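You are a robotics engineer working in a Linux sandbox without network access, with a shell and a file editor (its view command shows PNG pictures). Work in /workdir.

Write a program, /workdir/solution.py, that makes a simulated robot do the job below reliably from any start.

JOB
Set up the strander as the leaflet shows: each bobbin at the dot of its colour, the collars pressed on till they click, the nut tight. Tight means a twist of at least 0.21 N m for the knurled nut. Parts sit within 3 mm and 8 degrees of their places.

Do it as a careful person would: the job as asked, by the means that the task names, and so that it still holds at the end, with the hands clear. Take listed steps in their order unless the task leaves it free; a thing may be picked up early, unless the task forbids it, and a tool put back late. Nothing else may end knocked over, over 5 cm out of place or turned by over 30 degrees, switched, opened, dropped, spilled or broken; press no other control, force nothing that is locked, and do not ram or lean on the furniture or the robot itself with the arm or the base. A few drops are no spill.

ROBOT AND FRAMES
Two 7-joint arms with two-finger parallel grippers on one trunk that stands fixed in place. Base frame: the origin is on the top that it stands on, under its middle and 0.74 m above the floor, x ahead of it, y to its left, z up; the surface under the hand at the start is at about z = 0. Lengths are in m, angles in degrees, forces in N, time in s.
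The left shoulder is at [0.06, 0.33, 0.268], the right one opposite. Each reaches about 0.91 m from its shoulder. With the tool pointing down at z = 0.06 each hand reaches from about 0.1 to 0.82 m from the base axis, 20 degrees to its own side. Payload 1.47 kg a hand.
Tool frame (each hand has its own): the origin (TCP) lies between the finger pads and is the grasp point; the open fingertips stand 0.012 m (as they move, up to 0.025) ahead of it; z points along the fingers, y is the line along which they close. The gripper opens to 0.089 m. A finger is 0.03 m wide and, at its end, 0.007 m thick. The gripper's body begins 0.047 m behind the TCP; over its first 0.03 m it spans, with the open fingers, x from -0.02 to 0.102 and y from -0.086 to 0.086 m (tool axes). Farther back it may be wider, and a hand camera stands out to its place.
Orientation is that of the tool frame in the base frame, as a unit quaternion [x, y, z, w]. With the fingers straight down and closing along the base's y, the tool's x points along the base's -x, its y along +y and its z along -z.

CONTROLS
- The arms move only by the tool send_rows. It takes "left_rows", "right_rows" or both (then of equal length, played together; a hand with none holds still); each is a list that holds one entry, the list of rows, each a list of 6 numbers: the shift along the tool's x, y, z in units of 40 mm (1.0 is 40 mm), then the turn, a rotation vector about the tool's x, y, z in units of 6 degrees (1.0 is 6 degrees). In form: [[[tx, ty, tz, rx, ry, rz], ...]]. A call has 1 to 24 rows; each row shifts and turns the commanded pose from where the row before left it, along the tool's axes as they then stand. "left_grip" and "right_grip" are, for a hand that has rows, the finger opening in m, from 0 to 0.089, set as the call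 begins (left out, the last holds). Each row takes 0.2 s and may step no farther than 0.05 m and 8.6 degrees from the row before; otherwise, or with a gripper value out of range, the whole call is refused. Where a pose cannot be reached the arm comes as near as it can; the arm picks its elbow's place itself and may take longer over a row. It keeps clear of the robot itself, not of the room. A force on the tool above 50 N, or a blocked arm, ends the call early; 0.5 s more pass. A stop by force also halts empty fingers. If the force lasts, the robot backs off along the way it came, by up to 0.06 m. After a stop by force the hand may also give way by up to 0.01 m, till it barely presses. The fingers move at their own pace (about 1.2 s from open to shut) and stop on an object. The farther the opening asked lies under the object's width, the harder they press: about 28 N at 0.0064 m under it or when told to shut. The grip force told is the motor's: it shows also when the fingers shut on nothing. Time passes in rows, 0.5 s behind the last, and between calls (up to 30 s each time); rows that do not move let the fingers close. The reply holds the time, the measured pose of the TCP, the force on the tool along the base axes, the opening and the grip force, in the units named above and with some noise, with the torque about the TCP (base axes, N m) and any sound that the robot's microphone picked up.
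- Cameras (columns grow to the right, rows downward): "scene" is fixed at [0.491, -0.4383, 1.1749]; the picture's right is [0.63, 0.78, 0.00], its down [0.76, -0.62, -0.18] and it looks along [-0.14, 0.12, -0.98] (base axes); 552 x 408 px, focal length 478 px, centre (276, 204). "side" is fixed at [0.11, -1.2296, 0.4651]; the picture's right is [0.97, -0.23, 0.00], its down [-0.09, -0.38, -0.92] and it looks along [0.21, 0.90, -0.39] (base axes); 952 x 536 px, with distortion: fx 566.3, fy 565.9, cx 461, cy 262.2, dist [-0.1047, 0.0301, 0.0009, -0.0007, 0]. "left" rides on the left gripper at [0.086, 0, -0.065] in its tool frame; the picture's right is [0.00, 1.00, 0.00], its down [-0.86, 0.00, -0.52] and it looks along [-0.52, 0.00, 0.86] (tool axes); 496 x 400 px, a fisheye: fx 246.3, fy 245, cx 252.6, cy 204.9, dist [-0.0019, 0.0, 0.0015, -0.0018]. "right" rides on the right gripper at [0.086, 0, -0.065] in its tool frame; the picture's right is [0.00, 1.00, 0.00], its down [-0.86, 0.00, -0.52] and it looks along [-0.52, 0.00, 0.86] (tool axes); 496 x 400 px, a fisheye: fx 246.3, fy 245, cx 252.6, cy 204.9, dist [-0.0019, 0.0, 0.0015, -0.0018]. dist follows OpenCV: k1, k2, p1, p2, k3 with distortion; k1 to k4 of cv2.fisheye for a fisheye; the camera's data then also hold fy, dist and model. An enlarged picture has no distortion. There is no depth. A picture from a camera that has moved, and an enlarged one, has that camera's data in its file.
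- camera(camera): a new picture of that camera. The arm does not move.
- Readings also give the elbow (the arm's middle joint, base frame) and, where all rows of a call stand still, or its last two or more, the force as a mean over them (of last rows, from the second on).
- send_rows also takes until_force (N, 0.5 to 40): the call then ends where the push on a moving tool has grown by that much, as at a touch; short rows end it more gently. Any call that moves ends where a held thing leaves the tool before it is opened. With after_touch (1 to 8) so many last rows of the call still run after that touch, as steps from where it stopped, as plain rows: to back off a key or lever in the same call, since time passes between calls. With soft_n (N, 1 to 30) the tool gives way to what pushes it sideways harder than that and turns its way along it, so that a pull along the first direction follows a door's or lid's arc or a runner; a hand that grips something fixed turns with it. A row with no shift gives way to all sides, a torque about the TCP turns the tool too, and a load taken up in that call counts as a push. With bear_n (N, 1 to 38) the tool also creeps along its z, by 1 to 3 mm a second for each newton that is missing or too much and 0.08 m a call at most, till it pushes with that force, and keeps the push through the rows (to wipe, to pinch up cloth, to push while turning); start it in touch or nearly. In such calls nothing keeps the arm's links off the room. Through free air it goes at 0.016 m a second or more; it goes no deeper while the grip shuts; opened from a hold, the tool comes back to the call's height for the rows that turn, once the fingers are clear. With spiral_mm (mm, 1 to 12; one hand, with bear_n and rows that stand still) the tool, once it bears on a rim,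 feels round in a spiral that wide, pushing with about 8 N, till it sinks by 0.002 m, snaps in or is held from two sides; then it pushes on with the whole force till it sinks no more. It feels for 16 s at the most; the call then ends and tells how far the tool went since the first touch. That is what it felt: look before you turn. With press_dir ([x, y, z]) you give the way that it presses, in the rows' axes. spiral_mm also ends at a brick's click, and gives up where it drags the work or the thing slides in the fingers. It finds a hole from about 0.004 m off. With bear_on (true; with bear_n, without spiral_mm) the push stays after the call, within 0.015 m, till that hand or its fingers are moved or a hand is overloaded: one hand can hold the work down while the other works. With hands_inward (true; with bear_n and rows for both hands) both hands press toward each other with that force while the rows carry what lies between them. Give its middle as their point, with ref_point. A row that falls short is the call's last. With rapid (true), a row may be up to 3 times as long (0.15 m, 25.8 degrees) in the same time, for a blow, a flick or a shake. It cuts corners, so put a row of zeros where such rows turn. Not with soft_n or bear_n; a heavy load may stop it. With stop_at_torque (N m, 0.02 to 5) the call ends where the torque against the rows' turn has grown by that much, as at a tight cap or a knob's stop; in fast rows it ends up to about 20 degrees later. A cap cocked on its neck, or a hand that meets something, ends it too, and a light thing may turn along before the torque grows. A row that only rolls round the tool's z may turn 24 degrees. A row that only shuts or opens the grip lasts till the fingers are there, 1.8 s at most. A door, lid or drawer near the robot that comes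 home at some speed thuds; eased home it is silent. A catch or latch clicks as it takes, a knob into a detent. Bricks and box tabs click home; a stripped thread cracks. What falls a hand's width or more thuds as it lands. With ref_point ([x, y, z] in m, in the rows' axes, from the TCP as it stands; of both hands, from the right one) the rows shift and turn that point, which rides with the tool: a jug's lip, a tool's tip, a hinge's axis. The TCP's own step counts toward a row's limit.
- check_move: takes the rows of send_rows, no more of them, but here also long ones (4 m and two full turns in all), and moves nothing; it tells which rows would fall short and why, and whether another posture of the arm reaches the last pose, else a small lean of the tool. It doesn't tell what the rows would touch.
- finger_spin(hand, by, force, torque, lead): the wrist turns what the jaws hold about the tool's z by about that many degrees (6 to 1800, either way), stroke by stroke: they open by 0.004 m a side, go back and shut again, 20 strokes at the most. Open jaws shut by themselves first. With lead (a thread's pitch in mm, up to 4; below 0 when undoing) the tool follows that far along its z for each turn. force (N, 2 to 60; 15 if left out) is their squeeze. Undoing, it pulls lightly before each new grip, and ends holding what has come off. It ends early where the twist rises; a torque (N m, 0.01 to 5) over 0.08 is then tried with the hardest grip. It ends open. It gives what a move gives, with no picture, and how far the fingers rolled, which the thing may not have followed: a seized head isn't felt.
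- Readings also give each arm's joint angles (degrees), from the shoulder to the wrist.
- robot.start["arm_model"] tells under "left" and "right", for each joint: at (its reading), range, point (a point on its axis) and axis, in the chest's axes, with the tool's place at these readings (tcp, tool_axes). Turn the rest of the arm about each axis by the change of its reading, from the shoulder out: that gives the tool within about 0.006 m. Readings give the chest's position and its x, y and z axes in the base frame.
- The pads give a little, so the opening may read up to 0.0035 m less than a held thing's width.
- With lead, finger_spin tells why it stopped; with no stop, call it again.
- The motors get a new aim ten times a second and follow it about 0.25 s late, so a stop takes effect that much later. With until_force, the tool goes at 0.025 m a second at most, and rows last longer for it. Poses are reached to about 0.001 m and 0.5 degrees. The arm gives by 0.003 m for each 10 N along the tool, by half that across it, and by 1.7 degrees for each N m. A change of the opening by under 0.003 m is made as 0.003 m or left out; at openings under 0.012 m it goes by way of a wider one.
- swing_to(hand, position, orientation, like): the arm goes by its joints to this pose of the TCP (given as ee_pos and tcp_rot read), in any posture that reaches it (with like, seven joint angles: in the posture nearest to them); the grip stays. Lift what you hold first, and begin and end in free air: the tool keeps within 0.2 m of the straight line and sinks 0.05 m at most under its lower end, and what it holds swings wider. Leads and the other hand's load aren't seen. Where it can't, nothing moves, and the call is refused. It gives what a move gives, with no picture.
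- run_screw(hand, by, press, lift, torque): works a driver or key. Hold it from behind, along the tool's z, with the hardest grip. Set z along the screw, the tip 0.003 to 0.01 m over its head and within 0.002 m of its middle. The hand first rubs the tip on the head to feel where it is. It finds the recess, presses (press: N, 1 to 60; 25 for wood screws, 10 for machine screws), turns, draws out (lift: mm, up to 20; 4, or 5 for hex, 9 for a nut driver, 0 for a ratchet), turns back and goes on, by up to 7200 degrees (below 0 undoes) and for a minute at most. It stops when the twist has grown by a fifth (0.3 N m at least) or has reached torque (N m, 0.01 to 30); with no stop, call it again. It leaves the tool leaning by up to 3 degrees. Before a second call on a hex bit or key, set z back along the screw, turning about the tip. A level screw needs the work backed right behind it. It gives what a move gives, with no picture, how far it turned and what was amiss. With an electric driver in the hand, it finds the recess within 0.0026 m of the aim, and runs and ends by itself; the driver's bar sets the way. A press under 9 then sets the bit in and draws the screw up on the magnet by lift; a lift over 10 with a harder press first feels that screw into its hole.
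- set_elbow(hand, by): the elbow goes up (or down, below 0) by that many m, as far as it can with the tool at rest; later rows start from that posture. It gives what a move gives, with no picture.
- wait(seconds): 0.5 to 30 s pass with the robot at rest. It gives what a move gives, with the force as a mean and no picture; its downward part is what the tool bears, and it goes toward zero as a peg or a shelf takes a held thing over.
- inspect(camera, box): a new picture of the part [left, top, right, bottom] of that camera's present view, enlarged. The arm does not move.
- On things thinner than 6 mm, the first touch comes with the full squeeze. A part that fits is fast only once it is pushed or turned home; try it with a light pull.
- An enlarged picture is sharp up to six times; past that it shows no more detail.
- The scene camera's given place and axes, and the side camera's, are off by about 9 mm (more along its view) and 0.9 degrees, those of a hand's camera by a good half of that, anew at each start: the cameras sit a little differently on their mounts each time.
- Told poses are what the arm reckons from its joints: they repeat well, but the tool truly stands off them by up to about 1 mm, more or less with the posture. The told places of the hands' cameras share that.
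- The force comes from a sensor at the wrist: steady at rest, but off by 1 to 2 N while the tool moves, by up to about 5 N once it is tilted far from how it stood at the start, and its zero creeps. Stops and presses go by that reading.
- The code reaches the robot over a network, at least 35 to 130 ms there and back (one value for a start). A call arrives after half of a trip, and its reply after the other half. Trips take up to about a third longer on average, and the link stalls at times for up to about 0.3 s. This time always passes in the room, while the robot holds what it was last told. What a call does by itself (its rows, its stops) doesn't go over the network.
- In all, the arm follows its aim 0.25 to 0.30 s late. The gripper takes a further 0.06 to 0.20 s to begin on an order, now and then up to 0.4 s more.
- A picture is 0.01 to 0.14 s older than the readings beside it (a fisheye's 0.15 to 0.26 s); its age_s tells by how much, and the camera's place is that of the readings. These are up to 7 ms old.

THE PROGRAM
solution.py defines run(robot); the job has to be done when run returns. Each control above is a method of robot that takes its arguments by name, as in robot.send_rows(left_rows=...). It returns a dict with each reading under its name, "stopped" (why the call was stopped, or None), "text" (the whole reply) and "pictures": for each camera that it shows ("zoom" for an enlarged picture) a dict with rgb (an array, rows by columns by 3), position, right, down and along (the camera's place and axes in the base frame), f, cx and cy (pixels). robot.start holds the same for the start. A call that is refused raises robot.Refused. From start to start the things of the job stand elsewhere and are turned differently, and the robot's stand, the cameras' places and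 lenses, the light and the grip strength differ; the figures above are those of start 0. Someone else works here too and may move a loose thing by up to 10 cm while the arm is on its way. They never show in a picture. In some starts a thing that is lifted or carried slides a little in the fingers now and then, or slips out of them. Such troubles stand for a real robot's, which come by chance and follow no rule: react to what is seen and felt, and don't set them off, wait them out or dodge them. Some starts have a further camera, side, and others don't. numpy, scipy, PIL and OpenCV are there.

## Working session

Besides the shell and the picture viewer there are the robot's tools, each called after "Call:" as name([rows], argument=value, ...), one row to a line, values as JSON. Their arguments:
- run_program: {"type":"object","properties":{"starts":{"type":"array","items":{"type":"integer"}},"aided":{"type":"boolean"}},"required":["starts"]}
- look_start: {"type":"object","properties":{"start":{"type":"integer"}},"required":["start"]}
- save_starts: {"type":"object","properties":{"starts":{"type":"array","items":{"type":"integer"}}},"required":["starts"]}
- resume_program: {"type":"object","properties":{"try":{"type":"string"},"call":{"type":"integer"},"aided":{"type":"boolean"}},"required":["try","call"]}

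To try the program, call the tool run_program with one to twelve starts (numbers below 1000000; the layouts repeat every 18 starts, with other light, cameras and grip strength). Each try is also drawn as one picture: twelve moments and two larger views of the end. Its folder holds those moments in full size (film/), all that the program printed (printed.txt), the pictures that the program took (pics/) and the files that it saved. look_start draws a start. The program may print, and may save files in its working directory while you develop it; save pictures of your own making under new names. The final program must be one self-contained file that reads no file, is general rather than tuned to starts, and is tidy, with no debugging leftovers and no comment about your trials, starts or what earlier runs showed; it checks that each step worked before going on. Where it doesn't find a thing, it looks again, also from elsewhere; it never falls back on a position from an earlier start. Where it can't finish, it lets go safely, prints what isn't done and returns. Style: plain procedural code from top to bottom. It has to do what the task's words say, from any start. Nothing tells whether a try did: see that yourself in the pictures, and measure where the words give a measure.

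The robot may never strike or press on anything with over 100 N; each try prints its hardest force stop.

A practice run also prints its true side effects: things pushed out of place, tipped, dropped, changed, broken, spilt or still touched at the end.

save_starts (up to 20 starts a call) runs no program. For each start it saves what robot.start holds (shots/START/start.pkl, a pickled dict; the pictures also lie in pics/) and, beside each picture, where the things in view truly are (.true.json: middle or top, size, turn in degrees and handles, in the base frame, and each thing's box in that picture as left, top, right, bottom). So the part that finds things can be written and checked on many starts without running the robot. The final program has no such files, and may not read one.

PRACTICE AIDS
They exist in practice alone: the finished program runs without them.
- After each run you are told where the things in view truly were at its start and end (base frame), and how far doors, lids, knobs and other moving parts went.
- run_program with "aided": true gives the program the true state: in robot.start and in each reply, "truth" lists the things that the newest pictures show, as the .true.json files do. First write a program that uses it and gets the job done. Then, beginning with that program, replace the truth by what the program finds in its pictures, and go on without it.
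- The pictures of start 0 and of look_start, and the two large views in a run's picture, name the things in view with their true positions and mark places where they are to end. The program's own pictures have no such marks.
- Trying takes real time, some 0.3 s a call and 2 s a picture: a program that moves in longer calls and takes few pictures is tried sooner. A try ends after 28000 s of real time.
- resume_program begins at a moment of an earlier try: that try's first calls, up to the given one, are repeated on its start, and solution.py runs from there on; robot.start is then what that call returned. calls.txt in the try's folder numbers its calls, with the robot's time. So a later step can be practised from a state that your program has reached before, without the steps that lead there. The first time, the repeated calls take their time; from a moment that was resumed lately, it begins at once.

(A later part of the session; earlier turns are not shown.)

```bash
cd /workdir && wc -l src/*.py && cat src/a_head.py src/b_see.py
```

```text
  153 src/a_head.py
  193 src/b_see.py
  310 src/c_room.py
  324 src/d_plan.py
  164 src/e_learn.py
  526 src/f_work.py
 1670 total
"""Set up the strander: bobbins, collars, lay plate, knurled nut, die bridge, closing die.

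The hand cameras are calibrated on the strander's dots. Parts are found by colour and measured by
their outlines, on the bench, in the fingers and on their seats. Grasps and paths are chosen on a
height map of the bench.

Lengths are in m, angles in degrees. A stance is [x, y, z, heading, lean] of the tool: heading is
the bearing of its camera side, lean tips the fingers toward that side. A frame is (origin, axes).
"""
import contextlib
import itertools
from types import SimpleNamespace

import cv2
import numpy as np
from scipy.optimize import least_squares, linear_sum_assignment
from scipy.spatial.transform import Rotation

HANDS = ("left", "right")
UP = np.array([0.0, 0.0, 1.0])
STILL = [0.0] * 6

# The arms
UPPER_ARM, FOREARM, FOREARM_KINK, WRIST_OFFSET, TOOL_LENGTH = 0.2977, 0.351, 0.226, 0.076, 0.247
SHORTEST_SPANS, LONGEST_SPAN, LEAST_BEND, WIDEST_TWIST = (0.11, 0.17), 0.643, 0.15, 155
CAMERA_AT = np.array([0.086, 0.0, -0.065])
SIDEWAYS_GIVE, PARKED_RADIUS = 0.0002, 0.145
CARRY_Z, PARK_Z, UPRIGHT_ARM_REACH = 0.062, 0.36, 0.472
BULGES = (0, -0.05, 0.05, -0.1, 0.1, -0.2, 0.2)
LEANS, STEEPEST_SEATING, RELAY_PRICE = (-42, -30, -20, -10, 0, 10, 20, 30, 42, 55), 20, 4
MOST_SETBACKS = 5
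SIDE_LEANS = (-40, -32, -25, -10, 0, 10, 25, 50, 58, 65)

# Views of the dots, as the wrist's twist, distance, slant from the tool's axis and shift sideways
CALIBRATION_VIEWS = ((0, 0.36, 15, 0), (70, 0.24, 0, 0.09), (140, 0.2, 25, 0), (60, 0.33, 35, -0.08),
                     (-60, 0.3, 32, 0.08), (-135, 0.2, 22, 0), (-60, 0.24, 0, -0.09))

# The height maps
MAP_STEP, MAP_CELLS, MARGINS = 0.002, 1200, (0.002, 0.006, 0.02)

# The strander and the leaflet
DISC_RADIUS, DISC_Z, DOT_RING, SPINDLE_RING, POST_OFFSET = 0.12, 0.038, 0.046, 0.0875, 0.138
BASE_HALF, BASE_Z = (0.159, 0.069), 0.012
BOARD_WIDTH, BOARD_RUN, BOARD_RISE, BOARD_FOOT = 0.42, 0.149, 0.26, 0.185
THREAD_PITCH_MM, THREAD_TRAVEL, NUT_TORQUE = 1.25, 0.0075, 0.32

# The parts. width: between the pads; tips: fingertips over the part's foot; entry and seat: the foot's height where it
# meets the strander and where it rests; rims: (radius, height) of the circles seen from above; barrels: (radius, from
# height, to height) of what is seen from the side, from the foot up.
KINDS = {
    "bobbin": SimpleNamespace(
        radius=0.026, height=0.050, width=0.052, tips=0.018, entry=0.105, seat=0.040, symmetry=24,
        rims=[(0.0133, 0.05), (0.0233, 0.05)],
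        barrels=[(0.026, 0.0, 0.003), (0.0247, 0.003, 0.047), (0.026, 0.047, 0.05)]),
    "collar": SimpleNamespace(
        radius=0.012, height=0.016, width=0.024, tips=0.004, entry=0.105, seat=0.091, symmetry=24,
        rims=[(0.0047, 0.016), (0.011, 0.016), (0.012, 0.015)], barrels=[(0.012, 0.0, 0.016)]),
    "plate": SimpleNamespace(
        radius=0.046, height=0.018, width=0.029, tips=0.008, entry=0.163, seat=0.125, symmetry=6,
        rims=[(0.015, 0.018), (0.046, 0.005)], barrels=[(0.046, 0.0, 0.005)]),
    "nut": SimpleNamespace(
        radius=0.014, height=0.021, width=0.028, tips=0.007, entry=0.163, seat=0.1505, symmetry=24,
        rims=[(0.0046, 0.021), (0.0131, 0.021), (0.014, 0.02)], barrels=[(0.012, 0.0, 0.008), (0.014, 0.008, 0.021)]),
    "bridge": SimpleNamespace(
        radius=0.021, height=0.015, width=0.042, tips=0.003, entry=0.207, seat=0.185, symmetry=2,
        rims=[(0.01235, 0.015)], barrels=[]),
    "die": SimpleNamespace(
        radius=0.012, height=0.021, width=0.024, tips=0.011, entry=0.200, seat=0.192, symmetry=24,
        rims=[(0.0059, 0.0205), (0.0107, 0.021), (0.012, 0.0195)], barrels=[(0.012, 0.0, 0.021)]),
}
BRIDGE_HALF_LENGTH, EYELET_RING = 0.15, 0.036
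UPRIGHT, LYING, UPSIDE_DOWN = 0, 90, 180

# Colours in a picture that is balanced on the bench's wood
COLOURS = {
    "wood": (160, 120, 75), "black": (52, 49, 44), "grey": (147, 133, 116), "paper": (228, 212, 188),
    "base": (30, 95, 135), "collar": (211, 102, 44), "plate": (163, 37, 33), "nut": (142, 107, 43),
    "bridge": (219, 154, 35), "red": (178, 51, 47), "blue": (58, 82, 143), "yellow": (228, 173, 40),
    "green": (62, 134, 69), "brown": (114, 72, 51), "white": (232, 215, 191),
}
BOBBIN_COLOURS = ("red", "blue", "yellow", "green", "brown", "white")

job = SimpleNamespace()


class Setback(Exception):
    """A step did not work out."""


# ---------------------------------------------------------------- geometry

def wrap(angle, period=360):
    return (angle + period / 2) % period - period / 2


def bearing(vector):
    return np.degrees(np.arctan2(vector[..., 1], vector[..., 0]))


def level(angle):
    """Level unit vectors at these bearings."""
    angle = np.radians(angle)
    return np.stack([np.cos(angle), np.sin(angle), np.zeros_like(angle)], -1)


def yawed(angle):
    """Upright axes whose x has this bearing."""
    x = level(angle)
    return np.stack([x, np.cross(UP, x), np.broadcast_to(UP, x.shape)], -1)


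def tool_axes(heading, lean):
    ahead, lean = level(heading), np.radians(lean)[..., None]
    x = ahead * np.cos(lean) + UP * np.sin(lean)
    z = ahead * np.sin(lean) - UP * np.cos(lean)
    return np.stack([x, np.cross(z, x), z], -1)


def frame_of(stance):
    return stance[..., :3], tool_axes(stance[..., 3], stance[..., 4])


def stance_of(frame):
    position, axes = frame
    lean = np.degrees(np.arctan2(axes[2, 0], -axes[2, 2]))
    return np.r_[position, bearing(axes[:, 1]) + 90, lean]


def placed(points, frame):
    """Points given in a frame, or in each of many, in the base frame."""
    origin, axes = frame
    return origin[..., None, :] + points @ np.swapaxes(axes, -1, -2)


def length(vectors):
    return np.linalg.norm(vectors, axis=-1)


def square_to(axis, vector):
    """The unit vector along the part of a vector that is square to a unit axis."""
    vector = vector - axis * (axis * vector).sum(-1, keepdims=True)
    return vector / length(vector)[..., None]


def apart(a, b):
    """Level distance."""
    return length(np.asarray(a)[..., :2] - np.asarray(b)[..., :2])


def grid(*ranges):
    return np.stack(np.meshgrid(*ranges, indexing="ij"), -1).reshape(-1, len(ranges)).astype(float)


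# ---------------------------------------------------------------- pictures

def as_view(camera, picture):
    """A picture with its colours balanced and its camera's place corrected."""
    u, _, vt = np.linalg.svd(np.column_stack([picture["right"], picture["down"], picture["along"]]))
    view = SimpleNamespace(
        camera=camera, told=(np.asarray(picture["position"], float), u @ vt),
        focal=np.array([picture["f"], picture.get("fy", picture["f"])]),
        centre=np.array([picture["cx"], picture["cy"]]),
        fisheye=picture["dist"] if picture.get("model") == "fisheye" else None,
        image=np.asarray(picture["rgb"], np.float32) * job.gain.get(camera, np.float32(1)))
    return mounted(view, job.mount.get(camera, np.zeros(6)))


def mounted(view, mount):
    position, axes = view.told
    view.position = position + axes @ mount[:3]
    view.axes = axes @ Rotation.from_rotvec(mount[3:]).as_matrix()
    return view


def project(view, points):
    rays = (points - view.position) @ view.axes
    if view.fisheye is None:
        scale = 1 / np.maximum(rays[..., 2], 1e-4)
    else:
        off_axis = np.hypot(rays[..., 0], rays[..., 1]) + 1e-9
        angle = np.arctan2(off_axis, rays[..., 2])
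        bent = angle * np.polyval([*view.fisheye[::-1], 1], np.minimum(angle, 1.3) ** 2)
        scale = bent / off_axis
    return view.centre + view.focal * rays[..., :2] * scale[..., None]


def sample(image, pixels):
    pixels = pixels.astype(np.float32)
    return cv2.remap(image, pixels[..., 0], pixels[..., 1], cv2.INTER_LINEAR, borderMode=cv2.BORDER_REPLICATE)


def in_sight(view, points, pixels):
    """Which points lie in the picture and, for a hand camera, clear of its fingers and rim."""
    rows, columns = view.image.shape[:2]
    inside = (pixels > 1).all(-1) & (pixels < (columns - 2, rows - 2)).all(-1)
    if view.camera in HANDS:
        rays = (points - view.position) @ view.axes
        inside &= (rays[..., 1] < 0.13 * rays[..., 2]) & (rays[..., 2] > 0.55 * length(rays))
    return inside


def flatten(view, centre, z, half, step):
    """The level plane at this height as the view shows it: image, points and what is in sight."""
    ticks = np.arange(-half, half + step / 2, step)
    points = np.stack(np.broadcast_arrays(centre[0] + ticks, centre[1] + ticks[:, None], z), -1)
    pixels = project(view, points)
    return sample(view.image, pixels), points, in_sight(view, points, pixels)


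def tint(colours):
    """Colours as a point of the colour wheel, which glare leaves alone, and the white that is in them."""
    red, green, blue = np.moveaxis(np.asarray(colours, np.float32), -1, 0)
    return np.stack([red - (green + blue) / 2, 0.866 * (green - blue), np.minimum(np.minimum(red, green), blue)], -1)


def lightness(tints):
    return np.hypot(tints[..., 0], tints[..., 1]) + tints[..., 2]


def likeness(tints, colour, slack=1.0):
    """From 0 to 1, how much each pixel looks like this colour."""
    x, y, white = tint(COLOURS[colour])
    strength = np.hypot(x, y)
    paler = (strength - (tints[..., 0] * x + tints[..., 1] * y) / strength) / (6 + 0.2 * strength)
    off_hue = (tints[..., 1] * x - tints[..., 0] * y) / strength / (3.5 + 0.025 * strength)
    return np.exp(-0.5 * (paler ** 2 + off_hue ** 2 + ((tints[..., 2] - white - 15) / 55) ** 2) / slack ** 2)


def oddness(image, seen, window):
    """From 0 to 1, how much each pixel's hue stands out from the ground round it, be that in light or in shade."""
    hues = np.log(image + 8)
    hues = np.uint8(np.clip(128 + 100 * (hues - hues.mean(-1, keepdims=True)), 0, 255))
    hues[~seen] = np.median(hues[seen], 0) if seen.any() else 0
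    return np.clip(length(np.float32(hues) - cv2.medianBlur(hues, window)) / 15 - 0.5, 0, 1) * seen


def zone_mean(values, zone):
    return cv2.filter2D(values.astype(np.float32), -1, (zone / zone.sum()).astype(np.float32))


def ring(inner, outer, step):
    ticks = np.arange(-np.ceil(outer / step), np.ceil(outer / step) + 1) * step
    radius = np.hypot(ticks, ticks[:, None])
    return (radius >= inner) & (radius <= outer)


def balance(camera, picture):
    """The gain that gives the bench its usual colour in this camera."""
    image, _, seen = flatten(as_view(camera, picture), (0.3, picture["position"][1] / 2), 0.0, 0.4, 0.008)
    red, green, blue = np.moveaxis(image, -1, 0)
    wood = seen & (red > 1.15 * green) & (green > 1.22 * blue) & (red > 40)
    if wood.sum() < 50:
        raise Setback(f"the {camera} camera does not see the bench")
    return np.float32(COLOURS["wood"] / np.median(image[wood], 0))


def best_guess(score, start, spread, rounds=12):
    """Maximise score(guesses, progress) by drawing guesses ever closer round the best ones."""
    random = np.random.default_rng(0)
    mean, shape = np.array(start, float), np.diag(np.square(spread))
    count = 60 + 12 * np.count_nonzero(spread) ** 2
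    for progress in np.linspace(0, 1, rounds):
        guesses = random.multivariate_normal(mean, shape, count * (4 if progress == 0 else 1))
        guesses[0] = mean
        best = guesses[np.argsort(-score(guesses, progress))[:count // 10]]
        mean = best.mean(0)
        shape = 1.3 * np.cov(best.T) + 0.08 * shape
    return mean


def circle(radius, z, bearings, centre=0.0):
    """Points of a circle, each with its tangent."""
    return np.stack([centre + radius * level(bearings) + z * UP, level(bearings + 90)], 1)


def segment(start, end, count):
    points = np.linspace(start, end, count)
    return np.stack([points, np.broadcast_to((points[-1] - points[0]) / length(points[-1] - points[0]), points.shape)], 1)


def outline(kind, toward):
    """The edges of an upright part that a camera at this bearing in the part's frame sees."""
    shape, around = KINDS[kind], np.arange(0, 360, 7.5)
    edges = [circle(radius, z, around) for radius, z in shape.rims]
    if kind == "bridge":
        flanks = np.r_[np.arange(45, 136, 7.5), np.arange(225, 316, 7.5)]
        edges.append(circle(shape.radius, shape.height, flanks))
        for end, side in itertools.product((-1, 1), (-0.012, 0.012)):
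            edges.append(segment((0.022 * end, side, shape.height), (0.14 * end, side, shape.height), 24))
    else:
        edges.append(circle(shape.barrels[0][0], 0.0, toward + np.arange(-55, 56, 5)))
    if kind == "plate":
        edges += [circle(0.0043, 0.006, around[::4], EYELET_RING * level(angle)) for angle in range(0, 360, 60)]
    return np.concatenate(edges)


def whole_outline(kind, eye):
    """The edges of a round part, whichever way up it is, as seen from this point of its own frame."""
    shape, toward, around = KINDS[kind], bearing(eye), np.arange(0, 360, 15)
    edges, slant = [], (eye[2] - shape.height / 2) / length(eye)
    for radius, z in shape.rims[:2] if abs(slant) > 0.25 else []:
        underside = (min(radius, shape.barrels[0][0]), shape.height - z)
        edges.append(circle(*((radius, z) if slant > 0 else underside), around))
    for radius, low, high in shape.barrels:
        half = np.degrees(np.arccos(min(radius / length(eye[:2]), 0.9)))
        edges += [circle(radius, z, toward + np.linspace(-half, half, 18)) for z in (low, high)]
        for flank in radius * level(toward + np.array([-half, half])):
            edges.append(segment(flank + low * UP, flank + high * UP, int(24 * (high - low) / shape.height) + 2))
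    return np.concatenate(edges)


def steps_across(view, edges, frames, blur, reach):
    """How much the picture changes across each point of these edges, for each frame."""
    on_edge = project(view, placed(edges[:, 0], frames))
    along = project(view, placed(edges[:, 0] + 1e-4 * edges[:, 1], frames)) - on_edge
    across = along[..., ::-1] * (1, -1) * (reach / length(along))[..., None]
    image = cv2.GaussianBlur(view.image, (0, 0), blur)
    return length(sample(image, on_edge + across) - sample(image, on_edge - across))


def fit_outline(view, edges, frames_for, start, spread, pull=0.0):
    """The parameters that lay these edges on the picture's, and the share of edges that was found.

    frames_for turns rows of parameters into frames; pull draws the parameters toward start.
    """
    points = placed(edges[:, 0], frames_for(np.array([start], float)))[0]
    pixels = project(view, points)
    edges = edges[(pixels > 3).all(-1) & (pixels < np.array(view.image.shape[1::-1]) - 4).all(-1)]
    if len(edges) < 12:
        return np.array(start, float), 0.0
    coarsest = max(1.0, 0.3 * spread[0] * view.focal[0] / length(points.mean(0) - view.position))

    def score(guesses, progress):
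        blur = coarsest ** max(0.0, 1 - 1.4 * progress)
        drift = (((guesses - start) / np.maximum(spread, 1e-6)) ** 2).sum(1)
        return np.log1p(steps_across(view, edges, frames_for(guesses), blur, blur) / 8).mean(1) - pull * drift

    best = best_guess(score, start, spread)
    return best, float((steps_across(view, edges, frames_for(best[None]), 1, 1) > 7).mean())


def upright_frames(guesses):
    """Frames for rows of [x, y, z, yaw]."""
    return guesses[:, :3], yawed(guesses[:, 3])
```

```bash
cd /workdir && cat src/f_work.py
```

```text
# ---------------------------------------------------------------- choosing how to carry a part

def upright_grips(kind):
    """The ways to hold a standing part, as stances in its own frame and ordered by heading, and their prices."""
    shape = KINDS[kind]
    heading, lean, on_pad = grid(np.arange(0, 360, 15), LEANS, [-0.011, -0.006, 0, 0.006, 0.011]).T
    height = shape.tips + (0.015 + on_pad * np.sign(lean)) * np.abs(np.sin(np.radians(lean)))
    anchor = np.column_stack([on_pad, 0 * lean, np.full(len(lean), fingertip(shape.width))])
    position = np.outer(height, UP) - np.einsum("nij,nj->ni", tool_axes(heading, lean), anchor)
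    prices = (lean / 15) ** 2 + (on_pad / 0.007) ** 4 + (150 * (height - shape.tips)) ** 2
    if kind == "bridge":
        off_line = np.abs(wrap(heading, 180))
        prices = np.where((off_line <= 15) & (lean >= -30), prices + off_line / 15, np.inf)
    return np.column_stack([position, heading, lean]), np.where(height < shape.height - 0.005, prices, np.inf)


def side_grips(kind):
    """The same for a toppled part; the fingers' corners clear the bench whether it lies or stands."""
    shape = KINDS[kind]
    heading, lying_lean = grid([0, 180], SIDE_LEANS).T
    lean = lying_lean + LYING * level(heading)[:, 0]
    steep, flat = np.cos(np.radians(lean)), np.abs(np.sin(np.radians(lean)))
    past_axis = np.minimum(shape.radius - 0.002 - 0.015 * np.abs(steep), 0.007 * flat)
    off_middle = np.maximum(0.002 + 0.015 * flat - shape.height / 2, -0.007 * np.abs(steep)) * np.clip(3 * steep, -1, 1)
    tips = np.column_stack([past_axis, 0 * lean, shape.height / 2 + off_middle])
    position = tips - tool_axes(heading, lean)[..., 2] * fingertip(shape.width)
    return np.column_stack([position, heading, lean]), np.abs(lying_lean) / 40


def grips_for(part):
    return side_grips(part.kind) if part.pitch else upright_grips(part.kind)


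def holding(part, grips, turn=0):
    """The stances of a tool that has these grips on a part."""
    origin, axes = part_frames(part, np.r_[part.foot, part.yaw + turn])
    heading, lean = grips[..., 3:4], grips[..., 4:]
    lean = wrap(lean - part.pitch * np.cos(np.radians(heading)))
    return np.concatenate([origin + grips[..., :3] @ axes.T, heading + part.yaw + turn, lean], -1)


def grip_on(frame, hand):
    """The tool's stance in a part's frame."""
    (origin, axes), (position, hand_axes) = frame, tool(hand)
    return stance_of(((position - origin) @ axes, axes.T @ hand_axes))


def headroom(part):
    """How far the hand goes straight up from a grip on this part, with it or without it."""
    shape = KINDS[part.kind]
    if part.place is not None:
        return max(shape.entry - shape.seat, shape.height - shape.tips) + 0.02
    return CARRY_Z + 0.003


def wide_open(part):
    return KINDS[part.kind].width + 0.01


def grip_costs(hand, part, prices, maps, grips=None):
    stances = holding(part, grips_for(part)[0] if grips is None else grips)
    return stance_costs(hand, stances, prices, wide_open(part), headroom(part), maps)


def however_turned(costs, kind):
    """For each grip, the least cost of the grips that are the same on a part that is turned."""
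    symmetry = KINDS[kind].symmetry
    return np.tile(costs.reshape(symmetry, -1).min(0), symmetry)


def free_spots(part, heights):
    """Places on the bench with room for a part, those on its way to the strander first."""
    inner = cv2.erode(job.bench, np.uint8(ring(0, 0.03, 0.01)))
    corner, spots = job.bench_points[0, 0, :2], []
    yaws = np.arange(0, 180, 30) if part.kind == "bridge" else [0]
    for foot, yaw in itertools.product(job.bench_points[::5, ::5][inner[::5, ::5] > 0], yaws):
        points = placed(part_points(part.kind), (foot, yawed(yaw)))
        cells = np.clip(np.int32((points[:, :2] - corner) / 0.01 + 0.5), 0, len(inner) - 1)
        if inner[cells[:, 1], cells[:, 0]].all() and overlap(heights, points) <= 0:
            spots.append(new_part(part.kind, foot, yaw, part.colour))
    return sorted(spots, key=lambda spot: apart(spot.foot, part.foot) + 1.5 * apart(spot.foot, job.strander.centre))


def plan(parts, seat):
    """The best (part, hand, costs by grip, goal): to the seat, or first to a spot that is handier."""
    kind, (grips, prices) = seat.kind, grips_for(seat)
    upright = np.where((np.abs(grips[:, 4]) <= STEEPEST_SEATING) & (prices < 5), prices, np.inf)
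    maps = {hand: height_maps(hand) for hand in HANDS}
    seating = {hand: however_turned(grip_costs(hand, seat, upright, maps[hand]), kind) for hand in HANDS}
    takes = []
    for part, hand in itertools.product(parts, HANDS):
        variety = seat.setbacks * (job.random.random(len(prices)) + 2 * job.random.random())
        takes.append((part, hand, grip_costs(hand, part, prices + variety, height_maps(hand, part))))
    best = min(((part, hand, costs + seating[hand], seat) for part, hand, costs in takes), key=lambda way: way[2].min())
    part, hand, taking = min(takes, key=lambda take: take[2].min())
    least = taking.min() + min(costs.min() for costs in seating.values()) + RELAY_PRICE
    if best[2].min() > least:
        handy = however_turned(np.where(taking < taking.min() + 3, RELAY_PRICE, np.inf), kind)
        for spot in free_spots(part, maps[hand][-1])[:200]:
            costs = taking + however_turned(grip_costs(hand, spot, handy, maps[hand]), kind)
            if costs.min() < best[2].min():
                costs += min(grip_costs(then, spot, seating[then], maps[then]).min() for then in HANDS)
            if costs.min() < best[2].min():
                best = (part, hand, costs, spot)
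            if best[2].min() < least + 1:
                break
    return best


def plan_righting(part):
    """The like for a toppled part: to a spot with a quarter turn toward upright, or first to one where that can be."""
    (grips, prices), maps = grips_for(part), {hand: height_maps(hand, part) for hand in HANDS}
    turns = range(0, 360, 30) if part.pitch == UPSIDE_DOWN else [0] if part.kind == "nut" else [0, 180]
    twins = [new_part(part.kind, part.foot, part.yaw + turn, part.colour, part.pitch) for turn in turns]
    takes = [(twin, hand, grip_costs(hand, twin, prices + job.random.random(len(prices)), maps[hand]))
             for twin, hand in itertools.product(twins, HANDS)]
    erecting = np.where(np.abs(grips[:, 4]) <= max(SIDE_LEANS), RELAY_PRICE, np.inf)
    best = (part, HANDS[0], np.full(len(grips), np.inf), None)
    for spot in free_spots(part, maps[min(takes, key=lambda take: take[2].min())[1]][-1])[:90:3]:
        for pitch, yaw in itertools.product({part.pitch - LYING, LYING}, range(0, 360, 30)):
            goal = new_part(part.kind, spot.foot, yaw, part.colour, pitch)
            putting = {hand: grip_costs(hand, goal, 4 * apart(goal.foot, part.foot), maps[hand], grips) for hand in HANDS}
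            onward = min((costs + erecting).min() for costs in putting.values()) if pitch else 0
            ways = [(twin, hand, costs + putting[hand] + onward, goal) for twin, hand, costs in takes]
            best = min([best, *ways], key=lambda way: way[2].min())
    part.yaw = best[0].yaw
    return part, *best[1:]


def find(seat):
    """A loose part for this seat, just seen from above; one that has fallen comes first."""
    unvisited = list(lookouts())
    for _ in range(len(unvisited) + 10):
        known = like(seat)
        fallen = [part for part in known if part.pitch or part.foot[2] > 0]
        if fallen:
            part, seen = fallen[0], examine(fallen[0])
        elif known:
            part, hand, costs, _ = plan(known, seat)
            hands = [hand] if np.isfinite(costs.min()) else HANDS
            look_at(part.foot, hands, 0.27, holding(part, grips_for(part)[0])[costs.argmin(), 3])
            seen = next((new for new in like(seat) if new is not part and apart(new.foot, part.foot) < 0.015), None)
            if seen and seat.setbacks and is_round(seen):
                seen = examine(seen) or seen
        elif unvisited:
            with contextlib.suppress(Setback):
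                search(seat, unvisited.pop(0))
            continue
        else:
            break
        strike_off(part)
        if seen:
            return seen
        unvisited.insert(0, part.foot)
    raise Setback(f"the {name_of(seat)} is not to be found")


# ---------------------------------------------------------------- taking and setting down

def part_close_up(hand, kind, frame):
    shape = KINDS[kind]
    return close_up(hand, frame[0] + frame[1][:, 2] * shape.height * 0.7, 0.07 if kind == "bridge" else shape.radius + 0.014)


def measure(hand, part, spread):
    """[x, y, z, yaw] of a part near where it is expected, from a close-up; None if it is not there."""
    view = part_close_up(hand, part.kind, part_frames(part))
    if part.pitch:
        sureness, seen = fit_pose(view, part, 0.0006)
        return np.r_[seen.foot, seen.yaw] if sureness > 0.3 else None
    fit, share = fit_part(view, part, spread)
    return fit if share > 0.6 else None


def take(hand, part, costs):
    """Pick a part off the bench by the cheapest grip that the arm can get to; tell the grip."""
    shape, rise = KINDS[part.kind], headroom(part)
    park(other(hand))
    set_jaws(hand, wide_open(part))
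    grips, _ = grips_for(part)
    grip = grips[go_to_best(hand, holding(part, grips), costs, rise, height_maps(hand, part))]
    fit = measure(hand, part, (0.002, 0.002, 0))
    if fit is None or apart(fit, part.foot) > 0.006:
        raise Setback(f"the {name_of(part)} is not where it was")
    turn = part.yaw - fit[3] if part.kind == "plate" else 0
    part.foot, part.yaw = fit[:3], fit[3]
    stance = holding(part, grip, turn)
    glide(hand, [raised(stance, rise)], 0.001)
    if not in_reach(hand, np.linspace(raised(stance, rise), stance, 4)):
        raise Setback(f"the {hand} hand does not reach down to the {name_of(part)}")
    if move(hand, [stance], 0.005, until_force=6):
        raise Setback(f"the fingers met something beside the {name_of(part)}")
    set_jaws(hand, shape.width - 0.008)
    if abs(jaws(hand) - shape.width) > 0.0035:
        set_jaws(hand, wide_open(part))
        raise Setback(f"the fingers missed the {name_of(part)}")
    strike_off(part)
    position, axes = tool(hand)
    part.foot = part.foot + axes[:, 1] * ((position - part.foot) @ axes[:, 1]) * (1, 1, 0)
    job.held = SimpleNamespace(hand=hand, part=part, grip=grip_on(part_frames(part), hand))
    glide(hand, [raised(stance, rise)])


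def touch_stances(point):
    """Stances in which the shut fingertips touch a point from above."""
    heading, lean = grid(np.arange(0, 360, 15), np.arange(-50, 51, 10)).T
    edge = np.column_stack([-0.015 * np.sign(lean), 0 * lean, np.full(len(lean), fingertip(0.0))])
    return np.column_stack([point - np.einsum("nij,nj->ni", tool_axes(heading, lean), edge), heading, lean])


def slide_out(part):
    """Draw a part out of a nook with the shut fingertips on its top."""
    shape, (_, prices) = KINDS[part.kind], grips_for(part)
    maps, ways = {hand: height_maps(hand, part) for hand in HANDS}, []
    offsets = shape.radius * grid([-0.5, 0], [-0.5, 0, 0.5], [0]) * (part.pitch != LYING)
    for direction, distance in grid(np.arange(0, 360, 30), [0.03, 0.06, 0.09]):
        shifts = np.linspace(0, distance, 7)[:, None] * level(direction)
        track = placed(part_points(part.kind), part_frames(part)) + shifts[1:, None]
        if all(overlap(maps[hand][0], track).max() > 0.001 for hand in HANDS):
            continue
        end = new_part(part.kind, part.foot + shifts[-1], part.yaw, part.colour, part.pitch)
        then = min(grip_costs(hand, end, np.where(prices < 3, prices, np.inf), maps[hand]).min() for hand in HANDS)
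        touches = placed(offsets, (part.foot + stature(part) * UP, yawed(direction)))
        stances = np.concatenate([touch_stances(touch) for touch in touches])
        off_centre = np.repeat(length(offsets / shape.radius - (-0.5, 0, 0)), len(stances) // len(offsets))
        for hand in HANDS:
            costs = then + 20 * distance + (stances[:, 4] / 30) ** 2 + 3 * off_centre
            for shift in shifts[::2]:
                costs = stance_costs(hand, stances + np.r_[shift, 0, 0], costs, 0.0, 0.05, maps[hand])
            ways.append((costs.min(), hand, stances, costs, shifts[-1]))
    cost, hand, stances, costs, shift = min(ways, key=lambda way: way[0], default=[np.inf] * 5)
    if not np.isfinite(cost):
        raise Setback(f"no hand can get at the {name_of(part)}")
    park(other(hand))
    set_jaws(hand, 0.0)
    stance = stances[go_to_best(hand, stances, costs, 0.05, maps[hand])]
    glide(hand, [raised(stance, 0.02)], 0.001)
    if abs(lower(hand, stance)) > 0.004:
        raise Setback(f"the {name_of(part)} is not under the fingertips")
    position, axes = job.aim[hand]
    bear_down(hand, 5, [STILL] + rows_along(job.aim[hand], [stance_of((position + shift, axes))], 0.005))
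    part.foot = part.foot + shift
    lift(hand, stance[2] + 0.05)


def check_grip():
    """See how the part sits in the fingers now."""
    hand, part, grip = job.held.hand, job.held.part, job.held.grip
    shape, (position, axes) = KINDS[part.kind], tool(hand)
    if abs(jaws(hand) - shape.width) > 0.0035:
        raise Setback(f"the {name_of(part)} is no longer between the pads")
    own = axes @ tool_axes(grip[3], grip[4]).T
    foot = position - own @ grip[:3]

    def frames_for(guesses):
        tipped = Rotation.from_rotvec(np.outer(guesses[:, 2], axes[:, 1]), degrees=True).as_matrix()
        turned = tipped @ own @ yawed(guesses[:, 3])
        slid = guesses[:, :2] @ np.array([-UP, axes[:, 1]])
        return foot + slid + (shape.tips + 0.006) * (own[:, 2] - turned[..., 2]), turned

    view = part_close_up(hand, part.kind, (foot, own))
    edges = outline(part.kind, bearing((view.position - foot) @ own))
    spread = (0.003, 0.0005, 2, {"plate": 2, "bridge": 0.3}.get(part.kind, 0))
    fit, share = fit_outline(view, edges, frames_for, np.zeros(4), spread, 0.002)
    if share < 0.5:
        raise Setback(f"the {name_of(part)} sits askew in the fingers")
    origin, turned = frames_for(np.where(np.abs(fit) > (0.001, 0.001, 2, 1), fit, 0)[None])
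    job.held.grip = grip_on((origin[0], turned[0]), hand)


def bear_down(hand, force, rows=(STILL,) * 3, **options):
    """Push straight down with a force through these rows; tell what was felt and heard."""
    reply = send(hand, list(rows), bear_n=force, press_dir=(-UP @ tool(hand)[1]).tolist(), **options)
    job.aim[hand] = tool(hand)
    return reply["text"]


def lower(hand, home, force=5):
    """Go down toward a stance, giving way sideways, till something bears; tell how far above it that is."""
    below = stance_of(job.aim[hand])
    below[2] = home[2] - 0.004
    move(hand, [below], 0.003, until_force=force, soft_n=2)
    job.aim[hand] = tool(hand)
    return tool(hand)[0][2] - home[2]


def slide_on(hand, seat, home):
    """Lower the held part on to its seat, feeling for the way in if it catches; tell if it got there."""
    travel = KINDS[seat.kind].entry - KINDS[seat.kind].seat
    glide(hand, [raised(home, 0.005 + travel)], 0.0005)
    left = lower(hand, home)
    if left > travel - 0.004:
        bear_down(hand, 8, spiral_mm=4)
        left = lower(hand, home)
    if 0.004 < left < travel - 0.004:
        left = lower(hand, home, 10)
    return left < 0.004


def carry(goal):
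    """Bring the held part over a goal, turned as suits the arm."""
    hand, grip, maps = job.held.hand, job.held.grip, height_maps(job.held.hand)
    turns = np.zeros(1) if goal.pitch else np.arange(0, 360, 360 / KINDS[goal.kind].symmetry)
    stances = np.array([holding(goal, grip, turn) for turn in turns])
    costs = stance_costs(hand, stances, turning(hand, stances), wide_open(goal), headroom(goal), maps)
    load = (part_points(goal.kind) - 0.01 * UP - grip[:3]) @ tool_axes(grip[3], grip[4])
    goal.yaw += turns[go_to_best(hand, stances, costs, headroom(goal), maps, load)]


def release(goal):
    hand, home = job.held.hand, holding(goal, job.held.grip)
    set_jaws(hand, wide_open(goal))
    job.held = None
    lift(hand, home[2] + headroom(goal))


def set_down(spot):
    """Set the held part down on the bench."""
    carry(spot)
    hand, home = job.held.hand, holding(spot, job.held.grip)
    glide(hand, [raised(home, 0.02)])
    if lower(hand, home) > 0.015:
        raise Setback(f"something is in the way of the {name_of(spot)}")
    job.loose.append(spot)
    release(spot)


def put_on(seat):
    """Put the held part on its seat."""
    hand = job.held.hand
    seat.foot = seat.place + job.strander.shift[hand]
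    carry(seat)
    for _ in range(3):
        check_grip()
        home = holding(seat, job.held.grip)
        glide(hand, [raised(home, headroom(seat))])
        if slide_on(hand, seat, home):
            return release(seat)
        lift(hand, home[2] + headroom(seat))
    raise Setback(f"the {name_of(seat)} does not go on")


def is_seated(hand, seat, sunk=0.0):
    """Whether a close-up shows the part on its seat, or so far under it."""
    part = new_part(seat.kind, seat.place + job.strander.shift[hand] - sunk * UP, seat.yaw)
    fit = measure(hand, part, (0.0007, 0.0007, 0.002))
    return fit is not None and apart(fit, part.foot) < 0.0025 and abs(fit[2] - part.foot[2]) < 0.0025


def turning(hand, stances):
    """The price of turning the hand to these stances."""
    return np.abs(wrap(stances[:, 3] - stance_of(job.aim[hand])[3])) / 360


def press_home(hand, collar):
    """Press a collar down with the shut fingertips till it clicks, easing off what pushes sideways."""
    top = collar.place + job.strander.shift[hand] + (KINDS["collar"].height + 0.001) * UP
    maps, stances = height_maps(hand), touch_stances(top)
    costs = stance_costs(hand, stances, (stances[:, 4] / 8) ** 2 + turning(hand, stances), 0.0, 0.02, maps)
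    set_jaws(hand, 0.0)
    stance = stances[go_to_best(hand, stances, costs, 0.02, maps)]
    glide(hand, [raised(stance, 0.004)], 0.001)
    unloaded, clicked = force_on(hand), False
    for push in (10, 18, 25, 30, 34, 38):
        position, axes = job.aim[hand]
        eased = position + (force_on(hand) - unloaded) * (1, 1, 0) * SIDEWAYS_GIVE
        clicked = "snap" in bear_down(hand, push, rows_along(job.aim[hand], [stance_of((eased, axes))], 0.01) + [STILL] * 2)
        if clicked:
            break
    lift(hand, stance[2] + 0.02)
    if not clicked:
        raise Setback("the collar does not click")


def tighten(nut):
    """Run the nut down its thread till the twist has risen."""
    (grips, prices), rise = grips_for(nut), headroom(nut)
    grips = grips[prices == 0]
    maps = {hand: height_maps(hand) for hand in HANDS}
    costs = {hand: stance_costs(hand, holding(nut, grips), 0, wide_open(nut), rise, maps[hand]) for hand in HANDS}
    hand = min(HANDS, key=lambda hand: costs[hand].min() + (hand in job.parked))
    nut.foot = nut.place + job.strander.shift[hand]
    stances = holding(nut, grips)
    park(other(hand))
    set_jaws(hand, wide_open(nut))
    stance = stances[go_to_best(hand, stances, costs[hand] + turning(hand, stances), rise, maps[hand])]
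    glide(hand, [stance], 0.0005)
    for _ in range(8):
        reply = call("finger_spin", hand=hand, by=1800, lead=THREAD_PITCH_MM, torque=NUT_TORQUE)
        job.aim[hand] = tool(hand)
        if reply["stopped"]:
            break
    lift(hand, stance[2] + rise)
    if "torque asked" not in (reply["stopped"] or "") or not is_seated(hand, nut, THREAD_TRAVEL):
        raise Setback("the nut is not tight")
    nut.foot[2] -= THREAD_TRAVEL


def fill(seat):
    """Bring a part to its seat, by way of other spots if need be, unless it is there already; tell which hand saw it."""
    if seat.setbacks:
        hand = hover(seat.place, HANDS, 0.24, slant=30)
        depths = np.linspace(0, THREAD_TRAVEL, 3) if seat.kind == "nut" else [0.0]
        if any(is_seated(hand, seat, sunk) for sunk in depths):
            return hand
    for _ in range(6):
        part = find(seat)
        part, hand, costs, goal = plan_righting(part) if part.pitch else plan([part], seat)
        if not np.isfinite(costs.min()):
            slide_out(part)
            continue
        take(hand, part, costs)
        if goal is not seat:
            set_down(goal)
            continue
        put_on(seat)
        if not is_seated(hand, seat):
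            raise Setback(f"the {name_of(seat)} is not on its seat")
        return hand
    raise Setback(f"the {name_of(seat)} does not come within reach")


def mount(seat):
    hand = fill(seat)
    if seat.kind == "collar":
        press_home(hand, seat)
    if seat.kind == "nut":
        tighten(seat)
    job.seated.append(seat)


def recover():
    """Put down what a hand still holds, or look where it has fallen."""
    if not job.held:
        return
    hand, part, grip = job.held.hand, job.held.part, job.held.grip
    part.foot = tool(hand)[0] * (1, 1, 0)
    if abs(jaws(hand) - KINDS[part.kind].width) > 0.0035:
        job.held = None
        set_jaws(hand, wide_open(part))
        return search(part, part.foot)
    maps, spots = height_maps(hand), []
    for spot, yaw in itertools.product(free_spots(part, maps[-1])[:60], range(0, 360, 60)):
        spot = new_part(part.kind, spot.foot, spot.yaw + yaw * is_round(part), part.colour, part.pitch)
        spots.append((grip_costs(hand, spot, job.random.random() + 4 * apart(spot.foot, part.foot), maps, grip[None])[0], spot))
    if not spots:
        raise Setback(f"there is no room to put the {name_of(part)} down")
    set_down(min(spots, key=lambda spot: spot[0])[1])


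def new_seat(kind, place, yaw=0.0, colour=None):
    seat = new_part(kind, place + KINDS[kind].seat * UP, yaw, colour)
    seat.place = seat.foot.copy()
    return seat


def seats_by_step():
    """The leaflet's steps, each as the seats that it fills."""
    centre, yaw = job.strander.centre, job.strander.yaw
    return [[new_seat("bobbin", spindle(number), colour=colour) for colour, number in spindles_by_colour().items()],
            [new_seat("collar", spindle(number)) for number in range(6)],
            [new_seat("plate", centre, yaw + 30)], [new_seat("nut", centre)],
            [new_seat("bridge", centre, yaw)], [new_seat("die", centre)]]


def prepare():
    """Learn where things are and what is to be done."""
    get_bearings()
    for hand in sorted(HANDS, key=lambda hand: apart(job.shoulder[hand], job.strander.centre)):
        park(other(hand))
        calibrate(hand)
    take_stock()
    job.steps = seats_by_step()


def assemble():
    """Fill the seats step by step; a seat that keeps giving trouble waits till the others of its step are filled."""
    for step in job.steps:
        while step:
            seat = step[0]
            try:
                recover()
                mount(seat)
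                step.pop(0)
            except job.mishaps as mishap:
                seat.setbacks += 1
                if seat.setbacks > MOST_SETBACKS:
                    raise
                print(f"Trying again: {mishap}.")
                if seat.setbacks % 2 == 0:
                    step.append(step.pop(0))


def withdraw():
    """Let go of what is still held, low over something that bears it, and take the hands away."""
    with contextlib.suppress(*job.mishaps):
        recover()
    if job.held:
        hand, stance = job.held.hand, stance_of(job.aim[job.held.hand])
        lower(hand, raised(stance, -stance[2]))
        set_jaws(hand, wide_open(job.held.part))
        job.held = None
    for hand in sorted(job.aim, key=lambda hand: hand in job.parked):
        try:
            park(hand)
        except job.mishaps:
            with contextlib.suppress(*job.mishaps):
                lift(hand, PARK_Z)


def run(robot):
    chest = np.array(robot.start["chest position"])
    vars(job).update(
        robot=robot, mishaps=(Setback, robot.Refused), readings=dict(robot.start), random=np.random.default_rng(0),
        shoulder={hand: chest + robot.start["arm_model"][hand]["point"][0] for hand in HANDS},
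        mount={hand: np.zeros(6) for hand in HANDS}, gain={}, lens={}, aim={}, parked=set(), snags=[],
        bench=0, wall=None, dots=[], loose=[], seated=[], held=None, steps=None)
    try:
        prepare()
        assemble()
        print("The strander is set up.")
    except job.mishaps as mishap:
        undone = [name_of(seat) for step in job.steps for seat in step] if job.steps else ["all of the job"]
        print(f"Giving up: {mishap}. Not done: {', '.join(undone)}.")
    if job.wall:
        withdraw()
```

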